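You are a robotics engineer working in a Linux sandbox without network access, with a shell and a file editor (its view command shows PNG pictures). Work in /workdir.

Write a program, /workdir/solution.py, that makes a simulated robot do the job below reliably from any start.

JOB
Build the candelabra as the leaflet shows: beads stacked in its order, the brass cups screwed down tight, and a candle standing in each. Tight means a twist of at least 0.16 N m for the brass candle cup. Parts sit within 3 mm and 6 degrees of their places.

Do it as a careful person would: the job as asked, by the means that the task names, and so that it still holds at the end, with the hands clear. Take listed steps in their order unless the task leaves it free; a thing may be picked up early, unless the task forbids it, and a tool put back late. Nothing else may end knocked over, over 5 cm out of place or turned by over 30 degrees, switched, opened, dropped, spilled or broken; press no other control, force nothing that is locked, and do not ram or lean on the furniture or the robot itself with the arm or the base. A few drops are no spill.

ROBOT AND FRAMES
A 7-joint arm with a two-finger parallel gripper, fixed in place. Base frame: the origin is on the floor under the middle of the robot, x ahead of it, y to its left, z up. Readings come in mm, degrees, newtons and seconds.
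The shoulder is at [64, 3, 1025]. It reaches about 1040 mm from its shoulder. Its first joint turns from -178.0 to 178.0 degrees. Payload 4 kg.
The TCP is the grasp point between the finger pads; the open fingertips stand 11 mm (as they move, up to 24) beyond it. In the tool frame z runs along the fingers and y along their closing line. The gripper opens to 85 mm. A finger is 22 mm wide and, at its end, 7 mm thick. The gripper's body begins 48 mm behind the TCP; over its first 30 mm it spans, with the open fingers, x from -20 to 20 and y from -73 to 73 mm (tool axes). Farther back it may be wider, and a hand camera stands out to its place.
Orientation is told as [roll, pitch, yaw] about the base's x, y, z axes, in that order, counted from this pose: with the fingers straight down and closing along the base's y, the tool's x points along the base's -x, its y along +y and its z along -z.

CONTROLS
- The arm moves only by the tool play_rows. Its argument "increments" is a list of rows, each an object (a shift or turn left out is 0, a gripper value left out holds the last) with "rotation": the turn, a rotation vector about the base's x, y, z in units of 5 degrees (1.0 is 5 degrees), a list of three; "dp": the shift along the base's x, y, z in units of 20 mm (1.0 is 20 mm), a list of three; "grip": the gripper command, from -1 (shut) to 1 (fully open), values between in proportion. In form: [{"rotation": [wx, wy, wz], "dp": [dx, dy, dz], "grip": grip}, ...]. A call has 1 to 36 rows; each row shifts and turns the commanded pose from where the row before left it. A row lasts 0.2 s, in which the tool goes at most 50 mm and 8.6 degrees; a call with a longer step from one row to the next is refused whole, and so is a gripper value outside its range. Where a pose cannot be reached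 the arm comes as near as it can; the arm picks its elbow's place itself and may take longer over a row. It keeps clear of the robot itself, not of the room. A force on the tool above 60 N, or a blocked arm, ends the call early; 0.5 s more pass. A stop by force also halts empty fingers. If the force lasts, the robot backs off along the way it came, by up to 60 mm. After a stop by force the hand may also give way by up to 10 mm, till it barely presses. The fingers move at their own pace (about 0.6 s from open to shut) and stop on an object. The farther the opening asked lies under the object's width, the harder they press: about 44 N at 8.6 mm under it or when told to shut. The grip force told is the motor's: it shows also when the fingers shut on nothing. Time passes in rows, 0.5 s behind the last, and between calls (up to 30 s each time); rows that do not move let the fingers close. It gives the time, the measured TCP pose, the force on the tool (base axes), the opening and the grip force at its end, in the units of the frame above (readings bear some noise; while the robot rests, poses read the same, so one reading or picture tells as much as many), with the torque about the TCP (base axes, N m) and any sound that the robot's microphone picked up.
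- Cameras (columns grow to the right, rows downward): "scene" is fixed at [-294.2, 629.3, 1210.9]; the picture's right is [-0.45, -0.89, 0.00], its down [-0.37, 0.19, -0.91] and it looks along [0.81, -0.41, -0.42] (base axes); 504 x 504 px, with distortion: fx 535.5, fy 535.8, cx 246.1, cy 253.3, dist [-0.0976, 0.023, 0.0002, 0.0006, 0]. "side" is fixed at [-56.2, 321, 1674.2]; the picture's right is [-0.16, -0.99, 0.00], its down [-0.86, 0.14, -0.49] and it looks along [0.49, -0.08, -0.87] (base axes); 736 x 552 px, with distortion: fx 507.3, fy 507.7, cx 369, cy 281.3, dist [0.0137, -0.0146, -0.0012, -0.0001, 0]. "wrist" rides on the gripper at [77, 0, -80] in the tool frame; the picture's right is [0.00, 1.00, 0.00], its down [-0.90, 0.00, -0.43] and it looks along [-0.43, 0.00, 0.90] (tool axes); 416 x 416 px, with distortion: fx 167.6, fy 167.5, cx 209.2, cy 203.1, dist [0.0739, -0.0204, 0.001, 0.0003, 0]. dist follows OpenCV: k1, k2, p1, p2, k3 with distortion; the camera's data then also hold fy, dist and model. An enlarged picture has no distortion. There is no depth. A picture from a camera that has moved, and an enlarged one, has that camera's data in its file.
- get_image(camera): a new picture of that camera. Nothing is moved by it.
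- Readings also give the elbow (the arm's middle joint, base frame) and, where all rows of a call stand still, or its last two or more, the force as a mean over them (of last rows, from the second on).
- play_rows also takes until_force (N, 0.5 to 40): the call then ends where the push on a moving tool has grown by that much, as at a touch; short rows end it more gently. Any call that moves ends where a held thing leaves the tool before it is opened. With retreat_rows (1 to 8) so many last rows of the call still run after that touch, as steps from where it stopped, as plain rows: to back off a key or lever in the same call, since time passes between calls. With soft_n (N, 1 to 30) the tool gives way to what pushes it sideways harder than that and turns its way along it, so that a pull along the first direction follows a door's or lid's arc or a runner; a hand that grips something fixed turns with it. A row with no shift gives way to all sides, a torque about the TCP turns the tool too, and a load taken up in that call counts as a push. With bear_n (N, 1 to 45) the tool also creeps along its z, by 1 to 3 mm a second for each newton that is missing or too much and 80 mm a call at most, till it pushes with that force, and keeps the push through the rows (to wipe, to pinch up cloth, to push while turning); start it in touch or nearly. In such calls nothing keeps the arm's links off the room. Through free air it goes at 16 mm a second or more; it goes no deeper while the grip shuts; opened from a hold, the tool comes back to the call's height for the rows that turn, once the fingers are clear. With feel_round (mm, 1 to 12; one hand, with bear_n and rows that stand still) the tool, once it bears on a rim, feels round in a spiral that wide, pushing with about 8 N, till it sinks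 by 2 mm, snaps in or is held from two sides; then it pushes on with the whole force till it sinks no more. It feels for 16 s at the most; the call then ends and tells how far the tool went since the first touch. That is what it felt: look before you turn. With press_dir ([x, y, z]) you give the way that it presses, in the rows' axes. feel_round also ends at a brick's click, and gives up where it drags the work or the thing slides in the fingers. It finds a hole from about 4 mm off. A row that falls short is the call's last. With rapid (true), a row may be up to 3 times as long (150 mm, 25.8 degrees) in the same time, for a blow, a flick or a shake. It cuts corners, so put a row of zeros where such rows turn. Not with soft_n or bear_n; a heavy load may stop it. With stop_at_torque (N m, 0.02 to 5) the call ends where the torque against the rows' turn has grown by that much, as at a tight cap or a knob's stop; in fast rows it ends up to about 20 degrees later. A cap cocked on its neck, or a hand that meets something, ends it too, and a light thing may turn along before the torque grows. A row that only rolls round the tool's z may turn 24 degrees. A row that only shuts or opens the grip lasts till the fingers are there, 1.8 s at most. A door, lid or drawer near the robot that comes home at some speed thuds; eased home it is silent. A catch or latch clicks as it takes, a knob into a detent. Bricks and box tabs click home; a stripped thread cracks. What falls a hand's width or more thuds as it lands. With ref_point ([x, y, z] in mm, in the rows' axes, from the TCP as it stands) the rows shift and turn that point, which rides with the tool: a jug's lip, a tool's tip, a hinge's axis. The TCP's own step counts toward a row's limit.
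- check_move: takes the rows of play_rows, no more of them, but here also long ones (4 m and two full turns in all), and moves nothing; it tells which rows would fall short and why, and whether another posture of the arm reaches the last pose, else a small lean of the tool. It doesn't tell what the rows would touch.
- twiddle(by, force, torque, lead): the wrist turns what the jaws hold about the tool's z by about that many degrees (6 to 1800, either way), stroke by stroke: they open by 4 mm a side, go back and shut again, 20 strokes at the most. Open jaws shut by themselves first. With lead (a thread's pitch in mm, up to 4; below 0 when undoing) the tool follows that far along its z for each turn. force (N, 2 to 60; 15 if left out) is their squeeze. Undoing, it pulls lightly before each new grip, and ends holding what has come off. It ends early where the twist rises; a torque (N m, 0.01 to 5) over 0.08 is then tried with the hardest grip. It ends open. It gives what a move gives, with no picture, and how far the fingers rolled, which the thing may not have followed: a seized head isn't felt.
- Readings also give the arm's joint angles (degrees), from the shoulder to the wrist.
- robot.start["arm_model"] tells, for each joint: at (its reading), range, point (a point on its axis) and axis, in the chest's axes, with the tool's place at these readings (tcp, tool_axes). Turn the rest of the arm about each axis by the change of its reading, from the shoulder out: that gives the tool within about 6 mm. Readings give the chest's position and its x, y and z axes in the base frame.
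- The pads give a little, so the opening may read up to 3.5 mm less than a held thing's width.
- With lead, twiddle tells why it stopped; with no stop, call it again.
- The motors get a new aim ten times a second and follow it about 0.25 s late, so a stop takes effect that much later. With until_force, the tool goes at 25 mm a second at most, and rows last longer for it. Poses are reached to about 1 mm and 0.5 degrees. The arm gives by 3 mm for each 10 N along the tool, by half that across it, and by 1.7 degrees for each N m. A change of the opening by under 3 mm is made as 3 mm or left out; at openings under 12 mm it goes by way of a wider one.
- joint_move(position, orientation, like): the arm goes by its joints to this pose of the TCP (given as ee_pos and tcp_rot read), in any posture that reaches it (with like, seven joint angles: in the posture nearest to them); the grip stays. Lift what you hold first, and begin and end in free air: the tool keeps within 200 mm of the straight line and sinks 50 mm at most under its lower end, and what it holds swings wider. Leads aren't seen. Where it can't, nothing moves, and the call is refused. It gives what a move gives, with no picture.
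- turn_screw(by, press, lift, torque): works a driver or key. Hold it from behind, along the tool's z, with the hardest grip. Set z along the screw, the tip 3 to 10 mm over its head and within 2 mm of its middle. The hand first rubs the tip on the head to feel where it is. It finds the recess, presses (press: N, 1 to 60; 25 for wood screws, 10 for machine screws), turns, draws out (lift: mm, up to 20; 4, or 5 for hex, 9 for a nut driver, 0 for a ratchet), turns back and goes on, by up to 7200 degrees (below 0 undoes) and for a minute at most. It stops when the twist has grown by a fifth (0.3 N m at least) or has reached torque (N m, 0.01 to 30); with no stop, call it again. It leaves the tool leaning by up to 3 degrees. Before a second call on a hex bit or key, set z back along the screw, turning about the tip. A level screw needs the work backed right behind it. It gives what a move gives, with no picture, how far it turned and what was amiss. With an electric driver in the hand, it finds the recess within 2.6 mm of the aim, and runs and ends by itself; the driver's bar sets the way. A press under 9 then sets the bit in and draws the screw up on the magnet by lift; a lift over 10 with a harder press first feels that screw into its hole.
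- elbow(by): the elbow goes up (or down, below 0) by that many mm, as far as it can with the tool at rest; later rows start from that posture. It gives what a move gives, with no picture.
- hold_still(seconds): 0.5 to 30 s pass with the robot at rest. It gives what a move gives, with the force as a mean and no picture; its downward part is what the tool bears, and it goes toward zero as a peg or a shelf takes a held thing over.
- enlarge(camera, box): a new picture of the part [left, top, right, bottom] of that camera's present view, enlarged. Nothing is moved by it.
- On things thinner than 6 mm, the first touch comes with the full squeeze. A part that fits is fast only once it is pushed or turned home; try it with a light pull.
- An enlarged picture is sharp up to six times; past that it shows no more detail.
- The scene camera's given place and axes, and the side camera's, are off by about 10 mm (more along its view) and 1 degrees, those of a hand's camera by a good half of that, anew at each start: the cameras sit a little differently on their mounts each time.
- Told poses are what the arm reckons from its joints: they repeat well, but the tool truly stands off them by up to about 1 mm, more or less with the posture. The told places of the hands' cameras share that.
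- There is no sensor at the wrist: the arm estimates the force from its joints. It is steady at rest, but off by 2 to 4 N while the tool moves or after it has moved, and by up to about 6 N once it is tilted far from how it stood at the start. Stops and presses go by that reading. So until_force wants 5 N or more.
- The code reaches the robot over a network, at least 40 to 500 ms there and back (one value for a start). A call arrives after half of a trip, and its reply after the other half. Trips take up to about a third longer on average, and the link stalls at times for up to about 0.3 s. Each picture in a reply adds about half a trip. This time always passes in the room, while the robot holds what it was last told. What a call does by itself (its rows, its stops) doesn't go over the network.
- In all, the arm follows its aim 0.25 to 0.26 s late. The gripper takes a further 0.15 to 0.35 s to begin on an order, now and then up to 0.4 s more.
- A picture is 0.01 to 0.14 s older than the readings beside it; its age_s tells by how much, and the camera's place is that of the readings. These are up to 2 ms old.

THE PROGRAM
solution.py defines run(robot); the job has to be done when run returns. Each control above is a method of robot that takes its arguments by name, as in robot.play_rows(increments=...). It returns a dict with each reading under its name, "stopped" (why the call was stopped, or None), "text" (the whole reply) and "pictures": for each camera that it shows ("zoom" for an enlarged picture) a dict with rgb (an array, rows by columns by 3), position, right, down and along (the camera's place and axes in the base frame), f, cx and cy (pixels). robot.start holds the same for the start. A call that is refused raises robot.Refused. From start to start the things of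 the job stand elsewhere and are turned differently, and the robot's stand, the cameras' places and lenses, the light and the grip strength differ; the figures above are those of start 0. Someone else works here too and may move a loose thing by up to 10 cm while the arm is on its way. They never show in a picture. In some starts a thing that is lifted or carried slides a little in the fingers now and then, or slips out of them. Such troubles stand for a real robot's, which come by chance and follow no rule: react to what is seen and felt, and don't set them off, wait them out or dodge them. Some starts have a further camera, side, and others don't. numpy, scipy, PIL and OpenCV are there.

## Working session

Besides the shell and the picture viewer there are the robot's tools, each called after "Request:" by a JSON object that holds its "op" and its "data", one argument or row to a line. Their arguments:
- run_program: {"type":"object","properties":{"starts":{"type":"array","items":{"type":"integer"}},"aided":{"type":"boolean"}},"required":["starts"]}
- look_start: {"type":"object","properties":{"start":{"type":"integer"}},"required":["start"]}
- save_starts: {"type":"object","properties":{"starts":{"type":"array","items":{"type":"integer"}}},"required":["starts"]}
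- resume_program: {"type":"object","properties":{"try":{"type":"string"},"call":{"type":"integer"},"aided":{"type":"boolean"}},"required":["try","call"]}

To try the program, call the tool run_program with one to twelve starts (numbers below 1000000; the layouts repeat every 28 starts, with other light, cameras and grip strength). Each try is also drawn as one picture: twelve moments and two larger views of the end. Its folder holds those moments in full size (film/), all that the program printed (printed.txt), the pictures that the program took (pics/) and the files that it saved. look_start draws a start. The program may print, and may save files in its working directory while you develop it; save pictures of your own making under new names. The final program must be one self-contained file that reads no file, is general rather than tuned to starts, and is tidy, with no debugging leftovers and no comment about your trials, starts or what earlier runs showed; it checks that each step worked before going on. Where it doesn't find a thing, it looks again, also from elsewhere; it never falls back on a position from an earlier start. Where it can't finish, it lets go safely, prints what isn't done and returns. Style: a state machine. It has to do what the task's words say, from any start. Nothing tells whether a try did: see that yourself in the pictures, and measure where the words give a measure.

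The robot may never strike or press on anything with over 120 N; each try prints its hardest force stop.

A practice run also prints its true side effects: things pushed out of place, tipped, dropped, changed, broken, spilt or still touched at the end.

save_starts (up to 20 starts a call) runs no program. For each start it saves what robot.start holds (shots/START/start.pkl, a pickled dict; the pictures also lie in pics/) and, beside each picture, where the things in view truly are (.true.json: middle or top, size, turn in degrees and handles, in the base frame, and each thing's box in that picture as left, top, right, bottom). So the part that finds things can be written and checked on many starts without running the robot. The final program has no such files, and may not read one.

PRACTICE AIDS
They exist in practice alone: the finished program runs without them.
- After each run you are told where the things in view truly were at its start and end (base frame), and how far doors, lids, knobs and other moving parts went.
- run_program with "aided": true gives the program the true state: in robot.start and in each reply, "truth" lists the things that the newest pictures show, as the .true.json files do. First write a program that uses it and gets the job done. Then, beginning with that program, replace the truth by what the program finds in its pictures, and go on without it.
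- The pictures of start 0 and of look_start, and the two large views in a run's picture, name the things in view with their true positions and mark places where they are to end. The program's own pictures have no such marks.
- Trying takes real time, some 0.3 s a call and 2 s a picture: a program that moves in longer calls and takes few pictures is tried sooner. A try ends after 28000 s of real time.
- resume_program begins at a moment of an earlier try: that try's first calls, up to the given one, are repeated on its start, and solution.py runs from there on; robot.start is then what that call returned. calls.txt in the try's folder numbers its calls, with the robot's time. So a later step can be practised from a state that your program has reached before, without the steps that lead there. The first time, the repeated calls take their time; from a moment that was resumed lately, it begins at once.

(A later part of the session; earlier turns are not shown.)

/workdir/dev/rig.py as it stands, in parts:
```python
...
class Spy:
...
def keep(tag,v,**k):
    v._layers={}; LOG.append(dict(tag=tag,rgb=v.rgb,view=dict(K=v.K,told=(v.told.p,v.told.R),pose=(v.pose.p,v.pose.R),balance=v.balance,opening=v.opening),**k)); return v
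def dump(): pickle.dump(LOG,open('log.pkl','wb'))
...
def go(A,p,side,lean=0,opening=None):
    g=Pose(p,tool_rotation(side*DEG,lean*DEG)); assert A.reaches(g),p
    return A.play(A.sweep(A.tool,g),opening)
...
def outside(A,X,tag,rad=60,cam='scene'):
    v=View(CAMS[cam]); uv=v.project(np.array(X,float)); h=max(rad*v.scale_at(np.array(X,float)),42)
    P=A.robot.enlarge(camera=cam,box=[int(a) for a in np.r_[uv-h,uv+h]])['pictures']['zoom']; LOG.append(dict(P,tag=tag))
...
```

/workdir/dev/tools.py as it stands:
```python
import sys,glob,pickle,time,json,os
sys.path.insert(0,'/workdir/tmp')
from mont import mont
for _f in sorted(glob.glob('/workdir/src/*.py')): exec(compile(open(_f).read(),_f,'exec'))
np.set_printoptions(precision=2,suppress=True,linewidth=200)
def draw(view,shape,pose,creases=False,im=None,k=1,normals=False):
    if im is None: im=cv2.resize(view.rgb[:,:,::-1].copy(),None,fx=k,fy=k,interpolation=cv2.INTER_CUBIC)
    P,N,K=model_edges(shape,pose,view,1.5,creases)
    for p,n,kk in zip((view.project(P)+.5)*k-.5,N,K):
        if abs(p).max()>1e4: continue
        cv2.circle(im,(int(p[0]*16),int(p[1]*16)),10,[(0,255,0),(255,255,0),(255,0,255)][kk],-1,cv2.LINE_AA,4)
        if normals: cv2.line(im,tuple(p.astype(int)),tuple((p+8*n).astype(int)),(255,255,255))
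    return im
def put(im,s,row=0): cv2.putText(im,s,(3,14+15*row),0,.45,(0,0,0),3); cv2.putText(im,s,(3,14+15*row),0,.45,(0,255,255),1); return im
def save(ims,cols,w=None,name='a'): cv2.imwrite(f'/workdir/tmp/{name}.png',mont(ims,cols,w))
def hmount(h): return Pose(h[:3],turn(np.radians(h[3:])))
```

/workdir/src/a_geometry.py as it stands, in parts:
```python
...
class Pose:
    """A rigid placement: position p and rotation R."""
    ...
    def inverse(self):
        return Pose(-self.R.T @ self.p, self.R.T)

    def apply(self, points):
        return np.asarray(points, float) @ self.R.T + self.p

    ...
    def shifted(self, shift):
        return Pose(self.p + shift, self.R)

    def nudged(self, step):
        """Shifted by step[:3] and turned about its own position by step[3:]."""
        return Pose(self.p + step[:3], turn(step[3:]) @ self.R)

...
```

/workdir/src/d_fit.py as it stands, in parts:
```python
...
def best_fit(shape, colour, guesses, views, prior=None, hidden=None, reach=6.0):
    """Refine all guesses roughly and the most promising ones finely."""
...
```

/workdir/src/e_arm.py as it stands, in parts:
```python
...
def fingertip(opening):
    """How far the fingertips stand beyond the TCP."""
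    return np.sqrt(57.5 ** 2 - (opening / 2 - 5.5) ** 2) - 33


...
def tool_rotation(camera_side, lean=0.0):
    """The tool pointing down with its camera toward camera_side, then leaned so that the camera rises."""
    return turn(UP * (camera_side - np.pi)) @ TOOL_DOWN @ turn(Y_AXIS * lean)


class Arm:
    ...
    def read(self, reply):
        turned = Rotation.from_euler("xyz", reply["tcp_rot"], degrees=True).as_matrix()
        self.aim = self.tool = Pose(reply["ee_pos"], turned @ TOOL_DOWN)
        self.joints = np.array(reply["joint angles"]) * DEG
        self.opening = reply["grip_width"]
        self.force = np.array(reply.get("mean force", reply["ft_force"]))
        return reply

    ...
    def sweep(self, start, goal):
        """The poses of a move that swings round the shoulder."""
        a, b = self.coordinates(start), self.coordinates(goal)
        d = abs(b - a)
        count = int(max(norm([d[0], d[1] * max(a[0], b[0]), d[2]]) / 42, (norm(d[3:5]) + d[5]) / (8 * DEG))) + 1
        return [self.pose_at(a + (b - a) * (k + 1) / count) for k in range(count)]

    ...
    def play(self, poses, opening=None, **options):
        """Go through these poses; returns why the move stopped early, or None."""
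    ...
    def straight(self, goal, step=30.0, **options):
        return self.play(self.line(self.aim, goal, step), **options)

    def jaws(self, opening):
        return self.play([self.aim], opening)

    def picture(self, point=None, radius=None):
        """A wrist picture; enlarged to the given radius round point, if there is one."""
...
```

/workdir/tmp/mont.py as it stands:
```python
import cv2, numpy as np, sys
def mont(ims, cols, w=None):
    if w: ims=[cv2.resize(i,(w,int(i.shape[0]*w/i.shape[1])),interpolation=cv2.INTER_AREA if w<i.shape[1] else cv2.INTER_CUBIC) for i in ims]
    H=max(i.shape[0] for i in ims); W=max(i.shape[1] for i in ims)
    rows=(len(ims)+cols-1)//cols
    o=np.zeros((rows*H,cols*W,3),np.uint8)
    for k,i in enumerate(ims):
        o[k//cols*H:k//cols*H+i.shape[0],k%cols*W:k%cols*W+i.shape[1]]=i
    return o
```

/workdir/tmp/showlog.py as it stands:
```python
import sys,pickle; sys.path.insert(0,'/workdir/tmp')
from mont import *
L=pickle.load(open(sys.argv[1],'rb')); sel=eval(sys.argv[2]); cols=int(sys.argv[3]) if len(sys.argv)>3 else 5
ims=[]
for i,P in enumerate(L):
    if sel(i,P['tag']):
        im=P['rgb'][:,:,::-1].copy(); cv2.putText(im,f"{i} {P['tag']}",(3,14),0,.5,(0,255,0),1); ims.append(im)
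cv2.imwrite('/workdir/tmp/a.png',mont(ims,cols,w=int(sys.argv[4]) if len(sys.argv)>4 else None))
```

```bash
cd /workdir; cat runs/010_start7/printed.txt | cut -c1-900; python tmp/showlog.py runs/010_start7/log.pkl "lambda i,t:True" 5 350
```

```text
#1 play_rows t=180.4 p=[454.9, 141.6, 949.1] r=[0.2, -0.1, -90.0] F=[-0.9, 0.7, 1.1] M=[0.13, -0.15, -0.02] w=50.3 g=0.0 {} {}
#2 play_rows t=182.2 p=[455.4, 141.5, 810.3] r=[-0.1, -0.1, -90.1] F=[0.1, 0.0, 1.0] M=[0.1, -0.02, 0.07] w=46.2 g=0.1 {} {}
#3 play_rows t=184.3 p=[455.3, 141.2, 781.2] r=[-0.1, -0.1, -90.1] F=[-0.5, 1.2, 1.3] M=[-0.21, -0.03, 0.08] w=46.2 g=0.0 {} {'until_force': 10}
#4 play_rows t=186.4 p=[455.5, 141.3, 781.7] r=[0.0, 0.0, -90.1] F=[-0.9, 1.3, 1.5] M=[-0.15, -0.1, 0.08] w=28.5 g=22.1 {'mean force': [-0.84, 1.13, 1.4]} {}
#5 play_rows t=187.7 p=[455.7, 140.8, 811.4] r=[-0.1, 0.0, -90.1] F=[-1.2, 0.5, -0.5] M=[0.01, -0.19, 0.0] w=28.5 g=21.9 {} {}
held [-0.1 -0.2 15.7] [ 0.  0. -1.] [-0.4   0.14 15.82] [ 0.02 -0.   -1.  ] 43.45630537267318 0.6814942297037629
#7 play_rows t=190.0 p=[456.6, 140.7, 950.8] r=[-0.1, 0.0, -90.1] F=[-0.7, -0.2, -0.9] M=[0.19, -0.12, -0.04] w=28.5 g=21.6 {} {}
#8 play_rows t=192.0 p=[652.2, 67.5, 949.6] r=[-0.1, 0.1, -90.1] F=[-1.3, 1.1, -1.0] M=[-0.14, -0.27, 0.01] w=28.5 g=21.0 {} {}
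#9 play_rows t=193.2 p=[652.2, 67.7, 893.7] r=[0.0, 0.0, -90.1] F=[-1.4, 0.5, 0.7] M=[0.02, -0.18, 0.06] w=28.5 g=21.8 {} {}
#12 play_rows t=197.6 p=[651.5, 67.7, 886.6] r=[-0.1, 0.0, -90.1] F=[-0.2, 0.6, 0.8] M=[-0.03, -0.01, 0.08] w=28.5 g=21.8 {'stopped': "stopped in row 13: the force on the tool changed by as much as was asked; the commanded pose now lies on the row's line, as far along as the tool got", 'stopped in row 13': "the force on the tool changed by as much as was asked; the commanded pose now lies on the row's line, as far along as the tool got"} {'until_force': 6}
cup bottom - rod top -2.1912845426127205
#15 twiddle t=221.3 p=[651.6, 67.1, 885.3] r=[-0.1, -0.3, 90.0] F=[-1.2, 1.0, -0.1] M=[-0.02, -0.17, 0.05] w=44.0 g=0.0 {'mean force': [-1.24, 0.98, -0.02], 'fingers rolled': 360.0, 'strokes': 3} {'by': 360, 'lead': 1.25, 'torque': 0.25}
t: 221.3
ee_pos: [651.6, 67.1, 885.3]
tcp_rot: [-0.1, -0.3, 90.0]
ft_force: [-1.2, 1.0, -0.1]
mean force: [-1.24, 0.98, -0.02]
moment: [-0.02, -0.17, 0.05]
grip_width: 44.0
gripper_force: 0.0
joint angles: [20.2, 48.2, 29.4, 67.0, -23.2, 70.3, -81.4]
elbow: [358.0, 103.0, 1302.9]
chest position: [0.0, -0.1, 1024.8]
chest axes: [[1.0, 0.0, 0.0], [0.0, 1.0, 0.0], [0.0, 0.0, 1.0]]
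fingers rolled: 360.0
strokes: 3
cup bottom -3.243164907091682 0.8852218264938366 tool -3.4912845426127888
#18 twiddle t=254.9 p=[651.5, 68.0, 884.0] r=[-0.5, -0.5, 89.3] F=[-0.7, 0.3, -0.2] M=[0.02, -0.02, 0.08] w=44.0 g=0.1 {'mean force': [-0.68, 0.22, -0.13], 'fingers rolled': 360.0, 'strokes': 4} {'by': 360, 'lead': 1.25, 'torque': 0.25}
t: 254.9
ee_pos: [651.5, 68.0, 884.0]
tcp_rot: [-0.5, -0.5, 89.3]
ft_force: [-0.7, 0.3, -0.2]
mean force: [-0.68, 0.22, -0.13]
moment: [0.02, -0.02, 0.08]
grip_width: 44.0
gripper_force: 0.1
joint angles: [18.3, 47.3, 25.1, 67.7, -20.2, 68.6, -83.9]
elbow: [357.1, 92.1, 1308.2]
chest position: [0.0, -0.1, 1024.8]
chest axes: [[1.0, 0.0, 0.0], [0.0, 1.0, 0.0], [0.0, 0.0, 1.0]]
fingers rolled: 360.0
strokes: 4
cup bottom -4.405281745134403 0.8427451167666387 tool -4.791284542612743
#21 twiddle t=289.2 p=[651.5, 68.0, 883.7] r=[-0.7, -0.3, 89.7] F=[-0.9, 0.8, 1.0] M=[-0.09, -0.14, -0.02] w=44.0 g=0.0 {'mean force': [-0.86, 0.83, 1.07], 'fingers rolled': 360.0, 'strokes': 4} {'by': 360, 'lead': 1.25, 'torque': 0.25}
t: 289.2
ee_pos: [651.5, 68.0, 883.7]
tcp_rot: [-0.7, -0.3, 89.7]
ft_force: [-0.9, 0.8, 1.0]
mean force: [-0.86, 0.83, 1.07]
moment: [-0.09, -0.14, -0.02]
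grip_width: 44.0
gripper_force: 0.0
joint angles: [17.4, 46.9, 22.9, 67.9, -18.2, 67.9, -84.8]
elbow: [356.9, 87.0, 1310.0]
chest position: [0.0, -0.1, 1024.8]
chest axes: [[1.0, 0.0, 0.0], [0.0, 1.0, 0.0], [0.0, 0.0, 1.0]]
fingers rolled: 360.0
strokes: 4
cup bottom -5.623028167419193 0.7229105712943171 tool -5.091284542612698
#24 twiddle t=322.7 p=[651.2, 67.3, 883.2] r=[-1.0, -0.5, 89.8] F=[-1.7, 1.3, 0.0] M=[-0.08, -0.27, 0.02] w=44.0 g=0.1 {'mean force': [-1.31, 1.18, 0.0], 'fingers rolled': 360.0, 'strokes': 4} {'by': 360, 'lead': 1.25, 'torque': 0.25}
t: 322.7
ee_pos: [651.2, 67.3, 883.2]
tcp_rot: [-1.0, -0.5, 89.8]
ft_force: [-1.7, 1.3, 0.0]
mean force: [-1.31, 1.18, 0.0]
moment: [-0.08, -0.27, 0.02]
grip_width: 44.0
gripper_force: 0.1
joint angles: [16.8, 46.6, 21.6, 68.5, -17.4, 67.0, -85.0]
elbow: [356.0, 83.1, 1312.0]
chest position: [0.0, -0.1, 1024.8]
chest axes: [[1.0, 0.0, 0.0], [0.0, 1.0, 0.0], [0.0, 0.0, 1.0]]
fingers rolled: 360.0
strokes: 4
cup bottom -6.739790297464879 0.692162331998312 tool -5.591284542612698
```

View /workdir/tmp/a.png

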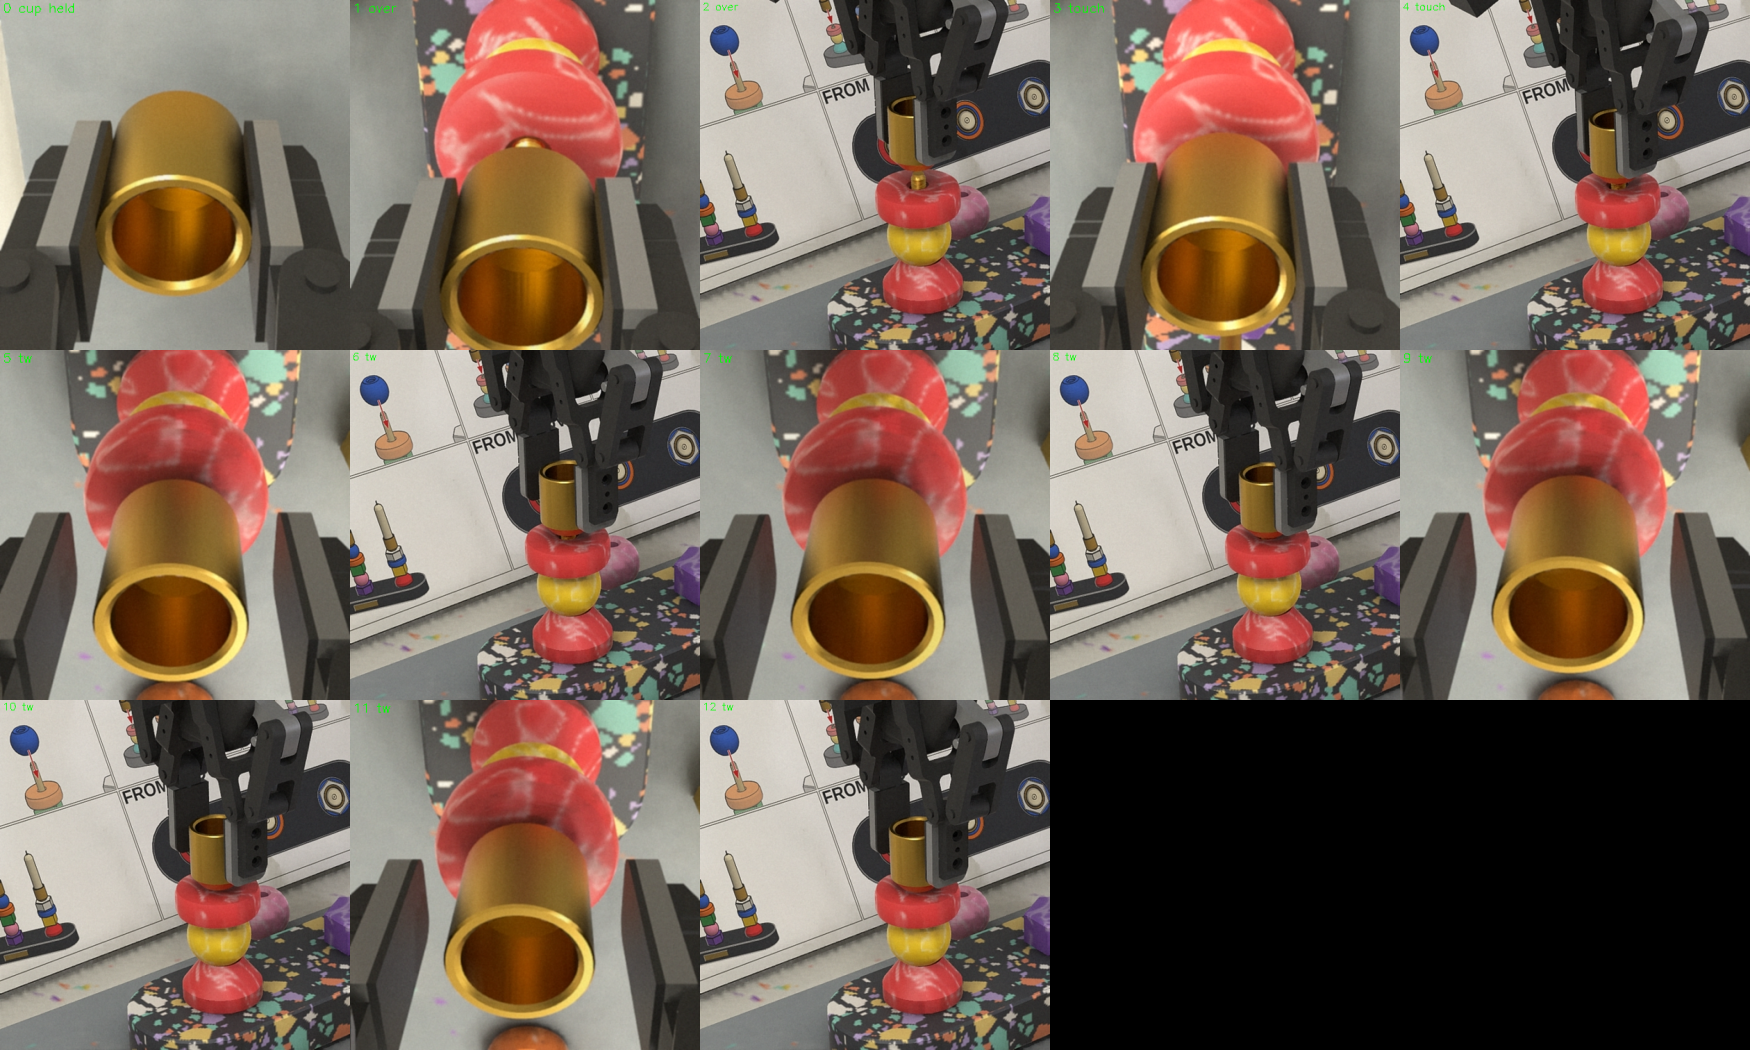

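```bash
cd /workdir; cat > solution.py <<'E'
import sys; sys.path.insert(0,'/workdir/dev')
from rig import *
def run(robot):
    st=pickle.load(open('/workdir/shots/7/start.pkl','rb'))
    R=Spy(robot); cur=robot.start; R.start=st
    A=Arm(R); A.read(cur); A.mount=hmount(np.array([4.73,-2.55,-4.19,0.2,-0.03,0.04])); A.balance=np.array([.97,.98,1.05])
    try: main(A)
    finally: dump()
def main(A):
    rod=np.array([651.6,67.6,856]); V=[]
    z=rod[2]+9+fingertip(29)
    for k in range(2):
        r=A.read(A.robot.twiddle(by=360,lead=1.25,torque=.25))
        v=keep('tw',A.picture(rod,40))
        f2=best_fit(CUP,'brass',[Pose(rod+[0,0,11])],[v],lambda g:(Pose(rod),np.diag([20,20,0,1e6,1e6,0]))); print('cup bottom',f2.pose.p[2]-17-rod[2],f2.support,'tool',A.tool.p[2]-z)
    print(r['text'])
    A.jaws(0)
    for k in range(6):
        A.play([A.aim.nudged(np.r_[0,0,0,0,0,-1*DEG])])
    A.read(A.robot.hold_still(seconds=1))
    A.jaws(44)
E
```

```text
(no output)
```

Request:
{"op": "resume_program", "data": {
  "try": "010_start7",
  "call": 136,
  "aided": true
}}

```text
start 7: the program ran to its end; ended at 362 s after 13 calls; force stops 0; side effects: none; picture: runs/011_start7/film.png
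truly, at the start (base frame, mm): candelabra base middle [651.0, -33.0, 827.0], turned -90.0 degrees; teal cone bead middle [545.0, -140.0, 761.0], turned -175.0 degrees; yellow ball bead middle [730.0, -228.0, 763.0], turned 18.0 degrees; red disc bead middle [581.0, 189.0, 757.0], turned -50.0 degrees; purple hexagon bead middle [645.0, -390.0, 759.0], turned 71.0 degrees; pink ball bead middle [744.0, -29.0, 763.0], turned -91.0 degrees; green cube bead middle [432.0, -429.0, 762.0], turned -14.0 degrees; orange disc bead middle [658.0, 266.0, 757.0], turned 86.0 degrees; blue ball bead middle [653.0, 182.0, 763.0], turned -155.0 degrees; red cone bead middle [526.0, -374.0, 761.0], turned 100.0 degrees; yellow cube bead middle [567.0, 97.0, 762.0], turned 158.0 degrees; blue disc bead middle [469.0, -298.0, 757.0], turned 107.0 degrees; white hexagon bead middle [633.0, 381.0, 755.0], turned -73.0 degrees; candle middle [491.0, -87.0, 805.0], turned -90.0 degrees; candle middle [491.0, -142.0, 805.0], turned -90.0 degrees; candle middle [491.0, -197.0, 805.0], turned -90.0 degrees
truly, at the end (base frame, mm): candelabra base middle [651.0, -32.0, 827.0], turned -90.0 degrees; teal cone bead middle [545.0, -140.0, 761.0], turned -175.0 degrees; yellow ball bead middle [652.0, 68.0, 819.0], turned -167.0 degrees; red disc bead middle [652.0, 68.0, 841.0], turned -50.0 degrees; purple hexagon bead middle [651.0, -32.0, 791.0], turned -91.0 degrees; pink ball bead middle [744.0, -29.0, 763.0], turned -91.0 degrees; green cube bead middle [432.0, -429.0, 762.0], turned -14.0 degrees; orange disc bead middle [658.0, 266.0, 757.0], turned 86.0 degrees; blue ball bead middle [653.0, 183.0, 763.0], turned -155.0 degrees; red cone bead middle [651.0, 68.0, 793.0], turned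 -74.0 degrees; yellow cube bead middle [567.0, 97.0, 762.0], turned 158.0 degrees; blue disc bead middle [469.0, -298.0, 757.0], turned 107.0 degrees; white hexagon bead middle [633.0, 381.0, 755.0], turned -74.0 degrees; candle middle [491.0, -87.0, 805.0], turned -90.0 degrees; candle middle [491.0, -142.0, 805.0], turned -90.0 degrees; candle middle [491.0, -197.0, 805.0], turned -90.0 degrees
#1 twiddle t=336.4 p=[651.2, 67.4, 883.0] r=[-0.5, -1.1, 67.4] F=[-0.9, 1.2, 0.3] M=[-0.01, -0.16, 0.05] w=44.0 g=0.0 {'stopped': 'the twist at the wrist rose to the torque asked for', 'mean force': [-0.84, 1.21, 0.33], 'fingers rolled': 11.0, 'strokes': 2} {'by': 360, 'lead': 1.25, 'torque': 0.25}
cup bottom -6.6274047678500665 0.6517274481245048 tool -5.791284542612743
#3 twiddle t=349.2 p=[651.3, 67.6, 883.1] r=[-0.3, -1.2, 66.3] F=[-1.5, 0.8, 1.2] M=[0.05, -0.2, 0.0] w=44.0 g=0.0 {'stopped': 'the twist at the wrist rose to the torque asked for', 'mean force': [-1.41, 0.91, 1.23], 'fingers rolled': 1.0, 'strokes': 2} {'by': 360, 'lead': 1.25, 'torque': 0.25}
cup bottom -6.75424395666937 0.6464614649557453 tool -5.6912845426127205
t: 349.2
ee_pos: [651.3, 67.6, 883.1]
tcp_rot: [-0.3, -1.2, 66.3]
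ft_force: [-1.5, 0.8, 1.2]
mean force: [-1.41, 0.91, 1.23]
moment: [0.05, -0.2, 0.0]
grip_width: 44.0
gripper_force: 0.0
joint angles: [18.9, 47.4, 26.8, 68.2, -22.0, 68.4, -105.5]
elbow: [356.9, 95.0, 1308.1]
chest position: [0.0, -0.1, 1024.8]
chest axes: [[1.0, 0.0, 0.0], [0.0, 1.0, 0.0], [0.0, 0.0, 1.0]]
fingers rolled: 1.0
strokes: 2
stopped: the twist at the wrist rose to the torque asked for
#5 play_rows t=351.8 p=[651.3, 67.6, 883.1] r=[-0.3, -1.2, 66.3] F=[-1.0, 0.8, 1.3] M=[0.1, -0.25, 0.01] w=28.5 g=21.5 {'mean force': [-1.52, 0.85, 1.36]} {}
#6 play_rows t=352.9 p=[651.3, 67.6, 883.1] r=[-0.3, -1.2, 66.2] F=[-1.1, 0.6, 1.3] M=[0.09, -0.27, 0.14] w=28.5 g=21.9 {} {}
#7 play_rows t=353.9 p=[651.3, 67.6, 883.1] r=[-0.3, -1.2, 65.1] F=[-2.2, 0.8, 0.7] M=[-0.01, -0.3, 0.32] w=28.5 g=21.9 {} {}
#8 play_rows t=354.9 p=[651.3, 67.7, 883.1] r=[-0.2, -1.2, 64.1] F=[-1.0, 1.2, 0.3] M=[-0.03, -0.18, 0.35] w=28.5 g=21.6 {} {}
#9 play_rows t=356.0 p=[651.3, 67.7, 883.1] r=[-0.2, -1.2, 63.1] F=[-0.6, 0.9, 0.6] M=[0.0, -0.08, 0.31] w=28.5 g=21.0 {} {}
#10 play_rows t=357.0 p=[651.4, 67.8, 883.1] r=[-0.2, -1.2, 62.2] F=[0.0, 0.4, 0.4] M=[-0.03, -0.15, 0.39] w=28.9 g=22.1 {} {}
#11 play_rows t=358.0 p=[651.4, 67.7, 883.1] r=[-0.2, -1.2, 61.1] F=[-0.9, 0.0, 1.1] M=[-0.02, -0.22, 0.35] w=28.9 g=21.3 {} {}
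#12 hold_still t=359.9 p=[651.4, 67.7, 883.1] r=[-0.2, -1.2, 60.8] F=[-1.4, -0.1, 1.1] M=[-0.15, -0.34, 0.15] w=28.9 g=22.0 {'mean force': [-1.22, -0.07, 1.35]} {'seconds': 1}
#13 play_rows t=361.4 p=[651.4, 67.7, 883.1] r=[-0.2, -1.2, 60.3] F=[-1.1, 0.3, 1.1] M=[0.01, -0.18, -0.03] w=44.4 g=0.0 {'mean force': [-1.13, 0.08, 1.07]} {}
```

```bash
cd /workdir; tail -3 runs/010_start7/calls.txt; cat runs/011_start7/printed.txt | cut -c1-900
```

```text
134 322.7 s twiddle
135 323.1 s enlarge
136 323.5 s enlarge
#1 twiddle t=336.4 p=[651.2, 67.4, 883.0] r=[-0.5, -1.1, 67.4] F=[-0.9, 1.2, 0.3] M=[-0.01, -0.16, 0.05] w=44.0 g=0.0 {'stopped': 'the twist at the wrist rose to the torque asked for', 'mean force': [-0.84, 1.21, 0.33], 'fingers rolled': 11.0, 'strokes': 2} {'by': 360, 'lead': 1.25, 'torque': 0.25}
cup bottom -6.6274047678500665 0.6517274481245048 tool -5.791284542612743
#3 twiddle t=349.2 p=[651.3, 67.6, 883.1] r=[-0.3, -1.2, 66.3] F=[-1.5, 0.8, 1.2] M=[0.05, -0.2, 0.0] w=44.0 g=0.0 {'stopped': 'the twist at the wrist rose to the torque asked for', 'mean force': [-1.41, 0.91, 1.23], 'fingers rolled': 1.0, 'strokes': 2} {'by': 360, 'lead': 1.25, 'torque': 0.25}
cup bottom -6.75424395666937 0.6464614649557453 tool -5.6912845426127205
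t: 349.2
ee_pos: [651.3, 67.6, 883.1]
tcp_rot: [-0.3, -1.2, 66.3]
ft_force: [-1.5, 0.8, 1.2]
mean force: [-1.41, 0.91, 1.23]
moment: [0.05, -0.2, 0.0]
grip_width: 44.0
gripper_force: 0.0
joint angles: [18.9, 47.4, 26.8, 68.2, -22.0, 68.4, -105.5]
elbow: [356.9, 95.0, 1308.1]
chest position: [0.0, -0.1, 1024.8]
chest axes: [[1.0, 0.0, 0.0], [0.0, 1.0, 0.0], [0.0, 0.0, 1.0]]
fingers rolled: 1.0
strokes: 2
stopped: the twist at the wrist rose to the torque asked for
#5 play_rows t=351.8 p=[651.3, 67.6, 883.1] r=[-0.3, -1.2, 66.3] F=[-1.0, 0.8, 1.3] M=[0.1, -0.25, 0.01] w=28.5 g=21.5 {'mean force': [-1.52, 0.85, 1.36]} {}
#6 play_rows t=352.9 p=[651.3, 67.6, 883.1] r=[-0.3, -1.2, 66.2] F=[-1.1, 0.6, 1.3] M=[0.09, -0.27, 0.14] w=28.5 g=21.9 {} {}
#7 play_rows t=353.9 p=[651.3, 67.6, 883.1] r=[-0.3, -1.2, 65.1] F=[-2.2, 0.8, 0.7] M=[-0.01, -0.3, 0.32] w=28.5 g=21.9 {} {}
#8 play_rows t=354.9 p=[651.3, 67.7, 883.1] r=[-0.2, -1.2, 64.1] F=[-1.0, 1.2, 0.3] M=[-0.03, -0.18, 0.35] w=28.5 g=21.6 {} {}
#9 play_rows t=356.0 p=[651.3, 67.7, 883.1] r=[-0.2, -1.2, 63.1] F=[-0.6, 0.9, 0.6] M=[0.0, -0.08, 0.31] w=28.5 g=21.0 {} {}
#10 play_rows t=357.0 p=[651.4, 67.8, 883.1] r=[-0.2, -1.2, 62.2] F=[0.0, 0.4, 0.4] M=[-0.03, -0.15, 0.39] w=28.9 g=22.1 {} {}
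#11 play_rows t=358.0 p=[651.4, 67.7, 883.1] r=[-0.2, -1.2, 61.1] F=[-0.9, 0.0, 1.1] M=[-0.02, -0.22, 0.35] w=28.9 g=21.3 {} {}
#12 hold_still t=359.9 p=[651.4, 67.7, 883.1] r=[-0.2, -1.2, 60.8] F=[-1.4, -0.1, 1.1] M=[-0.15, -0.34, 0.15] w=28.9 g=22.0 {'mean force': [-1.22, -0.07, 1.35]} {'seconds': 1}
#13 play_rows t=361.4 p=[651.4, 67.7, 883.1] r=[-0.2, -1.2, 60.3] F=[-1.1, 0.3, 1.1] M=[0.01, -0.18, -0.03] w=44.4 g=0.0 {'mean force': [-1.13, 0.08, 1.07]} {}
```

```bash
cd /workdir; cat > solution.py <<'E'
import sys; sys.path.insert(0,'/workdir/dev')
from rig import *
def run(robot):
    st=pickle.load(open('/workdir/shots/7/start.pkl','rb'))
    R=Spy(robot); cur=robot.start; R.start=st
    A=Arm(R); A.read(cur); A.mount=hmount(np.array([4.73,-2.55,-4.19,0.2,-0.03,0.04])); A.balance=np.array([.97,.98,1.05])
    try: main(A)
    finally: dump()
def main(A):
    rod=np.array([651.6,67.6,856]); V=[]
    z=rod[2]+9+fingertip(29)
    for tq in (.32,.45,.8):
        r=A.read(A.robot.twiddle(by=90,lead=1.25,torque=tq))
    v=keep('tw',A.picture(rod,40))
    f2=best_fit(CUP,'brass',[Pose(rod+[0,0,11])],[v],lambda g:(Pose(rod),np.diag([20,20,0,1e6,1e6,0]))); print('cup bottom',f2.pose.p[2]-17-rod[2],f2.support,'tool',A.tool.p[2]-z)
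    A.straight(Pose([*A.tool.p[:2],1000],A.tool.R))
    c=np.array([491,-87,801.])
    for side,lean,d in ((90,15,230),(0,-10,170),(90,-25,170),(0,0,110)):
        g=Pose(c,tool_rotation(side*DEG,lean*DEG)); g=g.shifted(-g.axis*d)
        A.straight(Pose([*A.tool.p[:2],max(A.tool.p[2],970)],A.tool.R))
        A.play(A.sweep(A.tool,Pose([*g.p[:2],970],g.R)),85); A.straight(g)
        V.append(keep('candle',A.picture(c+[0,0,10],55)))
    f=best_fit(CANDLE,'wax',[Pose(c)],V); print('candle',f.pose.p,f.pose.axis,f.score,f.support)
    g=Pose([*c[:2],857-45+fingertip(22)],tool_rotation(90*DEG))
    g=Pose(g.p,tool_rotation(90*DEG))
    A.straight(g.shifted([0,0,75]),opening=38); A.straight(g,step=5,until_force=10)
    A.jaws(0); held=A.tool.inverse()@Pose(c)
    A.straight(A.aim.shifted([0,0,40])); v=keep('candle held',A.picture(A.tool.apply(held.p),55))
    f2=best_fit(CANDLE,'wax',[v.tool@held],[v]); h2=v.tool.inverse()@f2.pose; print('held',held.p,held.axis,h2.p,h2.axis,f2.score,f2.support)
    A.straight(Pose([*A.tool.p[:2],1020],A.tool.R)); go(A,[*rod[:2],1020],90)
    z=rod[2]-7+34+(g.p[2]-753)
    A.straight(Pose([*rod[:2],z+5],tool_rotation(90*DEG))); keep('over',A.picture(rod+[0,0,50],55)); outside(A,rod+[0,0,50],'over',60)
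    A.straight(Pose([*rod[:2],z-28],tool_rotation(90*DEG)),step=1,until_force=8); keep('touch',A.picture(rod+[0,0,50],55)); outside(A,rod+[0,0,50],'touch',60)
    print('foot - rim',A.tool.p[2]-z)
    A.straight(A.tool.shifted([0,0,-5]),step=1,until_force=20)
    print('foot - rim',A.tool.p[2]-z)
    A.jaws(40); A.straight(A.aim.shifted([0,0,70])); keep('end',A.picture(rod+[0,0,70],60)); outside(A,rod+[0,0,50],'end',60)
E
```

```text
(no output)
```

Request:
{"op": "resume_program", "data": {
  "try": "011_start7",
  "call": 149,
  "aided": true
}}

```text
start 7: the program crashed; ended at 443 s after 34 calls; force stops 0; side effects: none; picture: runs/012_start7/film.png
truly, at the start (base frame, mm): candelabra base middle [651.0, -33.0, 827.0], turned -90.0 degrees; teal cone bead middle [545.0, -140.0, 761.0], turned -175.0 degrees; yellow ball bead middle [730.0, -228.0, 763.0], turned 18.0 degrees; red disc bead middle [581.0, 189.0, 757.0], turned -50.0 degrees; purple hexagon bead middle [645.0, -390.0, 759.0], turned 71.0 degrees; pink ball bead middle [744.0, -29.0, 763.0], turned -91.0 degrees; green cube bead middle [432.0, -429.0, 762.0], turned -14.0 degrees; orange disc bead middle [658.0, 266.0, 757.0], turned 86.0 degrees; blue ball bead middle [653.0, 182.0, 763.0], turned -155.0 degrees; red cone bead middle [526.0, -374.0, 761.0], turned 100.0 degrees; yellow cube bead middle [567.0, 97.0, 762.0], turned 158.0 degrees; blue disc bead middle [469.0, -298.0, 757.0], turned 107.0 degrees; white hexagon bead middle [633.0, 381.0, 755.0], turned -73.0 degrees; candle middle [491.0, -87.0, 805.0], turned -90.0 degrees; candle middle [491.0, -142.0, 805.0], turned -90.0 degrees; candle middle [491.0, -197.0, 805.0], turned -90.0 degrees
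truly, at the end (base frame, mm): candelabra base middle [651.0, -32.0, 827.0], turned -90.0 degrees; teal cone bead middle [545.0, -140.0, 761.0], turned -175.0 degrees; yellow ball bead middle [652.0, 68.0, 819.0], turned -167.0 degrees; red disc bead middle [652.0, 68.0, 841.0], turned -50.0 degrees; purple hexagon bead middle [651.0, -32.0, 791.0], turned -91.0 degrees; pink ball bead middle [744.0, -29.0, 763.0], turned -91.0 degrees; green cube bead middle [432.0, -429.0, 762.0], turned -14.0 degrees; orange disc bead middle [658.0, 266.0, 757.0], turned 86.0 degrees; blue ball bead middle [653.0, 183.0, 763.0], turned -155.0 degrees; red cone bead middle [651.0, 68.0, 793.0], turned -75.0 degrees; yellow cube bead middle [567.0, 97.0, 762.0], turned 158.0 degrees; blue disc bead middle [469.0, -298.0, 757.0], turned 107.0 degrees; white hexagon bead middle [633.0, 381.0, 755.0], turned -74.0 degrees; candle middle [491.0, -87.0, 805.0], turned -90.0 degrees; candle middle [491.0, -142.0, 805.0], turned -90.0 degrees; candle middle [491.0, -197.0, 805.0], turned -90.0 degrees
4.9, -64.6] F=[-1.4, 0.8, -1.2] M=[0.0, -0.16, -0.03] w=0.0 g=16.5 {'out of reach, approached as far as the arm can': 'row 1 (row 1: joint 6, 7 at its end (1 is at the shoulder); short by 17.0 mm and 0.0 degrees)'} {}
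#28 play_rows t=431.3 p=[531.9, -86.1, 977.9] r=[4.7, 4.5, -64.5] F=[-1.3, 0.4, -0.1] M=[-0.03, -0.13, 0.03] w=0.0 g=15.9 {'out of reach, approached as far as the arm can': 'row 1 (row 1: joint 6, 7 at its end (1 is at the shoulder); short by 31.0 mm and 4.0 degrees)'} {}
#29 play_rows t=432.3 p=[531.2, -86.2, 977.2] r=[4.7, 4.5, -64.5] F=[-2.1, 0.5, -0.1] M=[-0.07, -0.3, 0.04] w=0.0 g=15.4 {'out of reach, approached as far as the arm can': 'row 1 (row 1: joint 6, 7 at its end (1 is at the shoulder); short by 27.0 mm and 4.0 degrees)'} {}
#32 play_rows t=441.3 p=[532.7, -71.6, 966.8] r=[6.0, 3.0, -65.3] F=[-0.9, 0.3, 1.0] M=[-0.02, -0.15, -0.05] w=0.0 g=16.0 {} {'until_force': 8}
#33 play_rows t=442.3 p=[531.6, -71.0, 965.9] r=[6.0, 3.0, -65.3] F=[-0.7, -0.4, 0.3] M=[0.11, -0.18, 0.01] w=0.0 g=15.5 {'out of reach, approached as far as the arm can': 'row 1 (row 1: joint 6, 7 at its end (1 is at the shoulder); short by 25.0 mm and 5.0 degrees)'} {'until_force': 8}
Traceback (most recent call last):
  File "solution.py", line 7, in run
    try: main(A)
         ~~~~^^^
  File "solution.py", line 33, in main
    A.straight(Pose([*rod[:2],z-28],tool_rotation(90*DEG)),step=1,until_force=8); keep('touch',A.picture(rod+[0,0,50],55)); outside(A,rod+[0,0,50],'touch',60)
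    ~~~~~~~~~~^^^^^^^^^^^^^^^^^^^^^^^^^^^^^^^^^^^^^^^^^^^^^^^^^^^^^^^^^^^^^^^^^^
  File "/workdir/src/e_arm.py", line 122, in straight
    return self.play(self.line(self.aim, goal, step), **options)
           ~~~~~~~~~^^^^^^^^^^^^^^^^^^^^^^^^^^^^^^^^^^^^^^^^^^^^
  File "/workdir/src/e_arm.py", line 111, in play
    reply = self.read(self.robot.play_rows(increments=rows, **options))
                      ~~~~~~~~~~~~~~~~~~~~^^^^^^^^^^^^^^^^^^^^^^^^^^^^
  File "/workdir/dev/rig.py", line 9, in g
    r=f(**k); s.n+=1; s.last=r
Refused: row 1 steps farther than a row can; nothing moved
```

```bash
cd /workdir; cat runs/012_start7/printed.txt | sed 's/the commanded pose now lies[^"]*//g' | cut -c1-420; python tmp/showlog.py runs/012_start7/log.pkl "lambda i,t:True" 4 416
```

```text
#1 twiddle t=373.1 p=[651.4, 67.6, 883.2] r=[-0.1, -1.3, 58.8] F=[-0.4, 0.4, -0.2] M=[0.09, -0.04, 0.05] w=44.4 g=0.1 {'stopped': 'the twist at the wrist rose to the torque asked for', 'mean force': [-0.3, 0.43, -0.23], 'fingers rolled': 1.0, 'strokes': 2} {'by': 90, 'lead': 1.25, 'torque': 0.32}
#2 twiddle t=390.2 p=[651.6, 67.7, 883.1] r=[0.7, -1.0, 29.1] F=[-1.1, -0.1, 0.7] M=[-0.08, -0.1, -0.01] w=43.7 g=0.1 {'mean force': [-1.2, 0.06, 0.56], 'fingers rolled': 90.0, 'strokes': 2} {'by': 90, 'lead': 1.25, 'torque': 0.45}
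#3 twiddle t=404.7 p=[651.8, 68.9, 883.4] r=[0.5, -0.4, -0.5] F=[-0.8, 0.0, -0.1] M=[0.06, -0.09, -0.04] w=44.4 g=0.1 {'mean force': [-0.59, -0.39, -0.06], 'fingers rolled': 90.0, 'strokes': 2} {'by': 90, 'lead': 1.25, 'torque': 0.8}
cup bottom -6.71179240088486 0.5810982049220073 tool -5.391284542612766
#5 play_rows t=406.8 p=[651.1, 68.6, 1000.2] r=[0.4, -0.4, -0.5] F=[-0.1, 0.5, -1.1] M=[-0.03, -0.05, 0.03] w=44.4 g=0.1 {} {}
#6 play_rows t=407.8 p=[651.4, 68.8, 1000.4] r=[0.5, -0.4, -0.5] F=[0.0, 0.7, -1.0] M=[-0.08, -0.04, 0.07] w=44.4 g=0.1 {} {}
#7 play_rows t=410.6 p=[557.1, -85.9, 980.1] r=[5.6, 7.9, -57.8] F=[0.0, 0.2, -0.2] M=[0.01, -0.06, 0.05] w=85.1 g=0.1 {'out of reach, approached as far as the arm can': 'row 10 (row 10: joint 6, 7 at its end (1 is at the shoulder); short by 18.0 mm and 7.0 degrees)'} {}
#8 play_rows t=411.6 p=[554.6, -87.5, 980.7] r=[5.6, 7.9, -58.4] F=[-0.4, 1.3, 0.1] M=[-0.11, -0.11, 0.07] w=85.1 g=0.1 {'out of reach, approached as far as the arm can': 'row 1 (row 1: joint 6, 7 at its end (1 is at the shoulder); short by 17.0 mm and 6.0 degrees)'} {}
#10 play_rows t=413.1 p=[554.7, -87.4, 980.6] r=[5.6, 7.9, -58.4] F=[-0.4, 1.3, 0.1] M=[-0.11, -0.11, 0.07] w=85.1 g=0.2 {'mean force': [-0.41, 1.31, 0.1]} {}
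#11 play_rows t=414.1 p=[553.6, -87.7, 980.7] r=[5.6, 7.9, -58.4] F=[0.7, 0.6, -0.9] M=[0.04, 0.02, 0.1] w=85.1 g=0.0 {'out of reach, approached as far as the arm can': 'row 1 (row 1: joint 6, 7 at its end (1 is at the shoulder); short by 1.0 mm and 7.0 degrees)'} {}
#12 play_rows t=415.2 p=[552.9, -88.5, 980.4] r=[5.6, 7.9, -58.9] F=[0.9, 0.8, -0.5] M=[0.09, 0.05, 0.1] w=85.1 g=0.0 {'out of reach, approached as far as the arm can': 'row 1 (row 1: joint 6, 7 at its end (1 is at the shoulder); short by 1.0 mm and 7.0 degrees)'} {}
#14 play_rows t=416.7 p=[553.0, -88.4, 980.4] r=[5.6, 7.9, -58.9] F=[0.8, 0.7, -0.5] M=[0.09, 0.07, 0.1] w=85.1 g=0.1 {'mean force': [0.85, 0.72, -0.46]} {}
#15 play_rows t=417.9 p=[550.1, -86.2, 979.2] r=[5.3, 7.2, -59.4] F=[-0.3, 0.0, -0.4] M=[0.17, -0.17, 0.07] w=85.1 g=0.1 {'out of reach, approached as far as the arm can': 'row 1 (row 1: joint 6, 7 at its end (1 is at the shoulder); short by 8.0 mm and 4.0 degrees)'} {}
#16 play_rows t=418.9 p=[546.2, -84.0, 977.9] r=[4.8, 5.8, -61.0] F=[0.0, -0.5, -0.4] M=[0.23, -0.08, 0.15] w=85.1 g=0.1 {'out of reach, approached as far as the arm can': 'row 1 (row 1: joint 6, 7 at its end (1 is at the shoulder); short by 12.0 mm and 6.0 degrees)'} {}
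#18 play_rows t=420.4 p=[546.2, -83.8, 977.9] r=[4.8, 5.8, -60.8] F=[0.2, -0.5, -0.3] M=[0.23, -0.06, 0.16] w=85.1 g=0.0 {'mean force': [0.19, -0.55, -0.28]} {}
#19 play_rows t=421.4 p=[545.3, -83.8, 977.8] r=[4.8, 5.8, -60.8] F=[0.2, -0.1, -0.4] M=[0.12, -0.06, 0.12] w=85.1 g=0.0 {'out of reach, approached as far as the arm can': 'row 1 (row 1: joint 6, 7 at its end (1 is at the shoulder); short by 3.0 mm and 7.0 degrees)'} {}
#20 play_rows t=422.4 p=[544.7, -84.7, 976.6] r=[4.8, 5.8, -61.3] F=[-0.7, -0.4, 1.0] M=[0.14, -0.18, 0.12] w=85.1 g=0.0 {'out of reach, approached as far as the arm can': 'row 1 (row 1: joint 6, 7 at its end (1 is at the shoulder); short by 5.0 mm and 8.0 degrees)'} {}
candle [491.79 -86.39 810.04] [-0.01 -0.01  1.  ] 32.28995439552938 0.9161491476176401
#22 play_rows t=424.7 p=[540.0, -84.8, 973.7] r=[5.1, 5.3, -62.3] F=[-0.7, -0.3, 1.4] M=[0.07, -0.24, 0.02] w=38.5 g=0.0 {'out of reach, approached as far as the arm can': 'row 1 (row 1: joint 6, 7 at its end (1 is at the shoulder); short by 16.0 mm and 6.0 degrees)'} {}
#23 play_rows t=426.3 p=[533.5, -86.3, 959.0] r=[4.5, 4.9, -65.1] F=[-0.7, 0.9, 0.8] M=[-0.07, -0.06, 0.1] w=38.5 g=0.1 {'out of reach, approached as far as the arm can': 'row 4 (row 4: joint 6, 7 at its end (1 is at the shoulder); short by 4.0 mm and 1.0 degrees)'} {'until_force': 10}
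#24 play_rows t=427.8 p=[533.6, -86.3, 959.2] r=[4.5, 4.9, -65.1] F=[-0.7, 1.0, 0.9] M=[-0.1, -0.08, 0.1] w=0.0 g=15.7 {'mean force': [-0.73, 0.93, 0.84]} {}
#25 play_rows t=428.8 p=[532.9, -86.8, 968.8] r=[4.5, 4.9, -65.0] F=[-1.1, -0.7, -1.8] M=[0.17, -0.2, -0.02] w=0.0 g=15.9 {'out of reach, approached as far as the arm can': 'row 1 (row 1: joint 6, 7 at its end (1 is at the shoulder); short by 11.0 mm and 0.0 degrees)'} {}
held [  3.73 -51.3  155.55] [ 0.09  0.08 -0.99] [  5.59 -49.17 146.2 ] [ 0.09  0.08 -0.99] 21.27809339312049 0.7164675315334218
#27 play_rows t=430.3 p=[531.3, -87.6, 977.9] r=[4.5, 4.9, -64.6] F=[-1.4, 0.8, -1.2] M=[0.0, -0.16, -0.03] w=0.0 g=16.5 {'out of reach, approached as far as the arm can': 'row 1 (row 1: joint 6, 7 at its end (1 is at the shoulder); short by 17.0 mm and 0.0 degrees)'} {}
#28 play_rows t=431.3 p=[531.9, -86.1, 977.9] r=[4.7, 4.5, -64.5] F=[-1.3, 0.4, -0.1] M=[-0.03, -0.13, 0.03] w=0.0 g=15.9 {'out of reach, approached as far as the arm can': 'row 1 (row 1: joint 6, 7 at its end (1 is at the shoulder); short by 31.0 mm and 4.0 degrees)'} {}
#29 play_rows t=432.3 p=[531.2, -86.2, 977.2] r=[4.7, 4.5, -64.5] F=[-2.1, 0.5, -0.1] M=[-0.07, -0.3, 0.04] w=0.0 g=15.4 {'out of reach, approached as far as the arm can': 'row 1 (row 1: joint 6, 7 at its end (1 is at the shoulder); short by 27.0 mm and 4.0 degrees)'} {}
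#32 play_rows t=441.3 p=[532.7, -71.6, 966.8] r=[6.0, 3.0, -65.3] F=[-0.9, 0.3, 1.0] M=[-0.02, -0.15, -0.05] w=0.0 g=16.0 {} {'until_force': 8}
#33 play_rows t=442.3 p=[531.6, -71.0, 965.9] r=[6.0, 3.0, -65.3] F=[-0.7, -0.4, 0.3] M=[0.11, -0.18, 0.01] w=0.0 g=15.5 {'out of reach, approached as far as the arm can': 'row 1 (row 1: joint 6, 7 at its end (1 is at the shoulder); short by 25.0 mm and 5.0 degrees)'} {'until_force': 8}
Traceback (most recent call last):
  File "solution.py", line 7, in run
    try: main(A)
         ~~~~^^^
  File "solution.py", line 33, in main
    A.straight(Pose([*rod[:2],z-28],tool_rotation(90*DEG)),step=1,until_force=8); keep('touch',A.picture(rod+[0,0,50],55)); outside(A,rod+[0,0,50],'touch',60)
    ~~~~~~~~~~^^^^^^^^^^^^^^^^^^^^^^^^^^^^^^^^^^^^^^^^^^^^^^^^^^^^^^^^^^^^^^^^^^
  File "/workdir/src/e_arm.py", line 122, in straight
    return self.play(self.line(self.aim, goal, step), **options)
           ~~~~~~~~~^^^^^^^^^^^^^^^^^^^^^^^^^^^^^^^^^^^^^^^^^^^^
  File "/workdir/src/e_arm.py", line 111, in play
    reply = self.read(self.robot.play_rows(increments=rows, **options))
                      ~~~~~~~~~~~~~~~~~~~~^^^^^^^^^^^^^^^^^^^^^^^^^^^^
  File "/workdir/dev/rig.py", line 9, in g
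    r=f(**k); s.n+=1; s.last=r
Refused: row 1 steps farther than a row can; nothing moved
```

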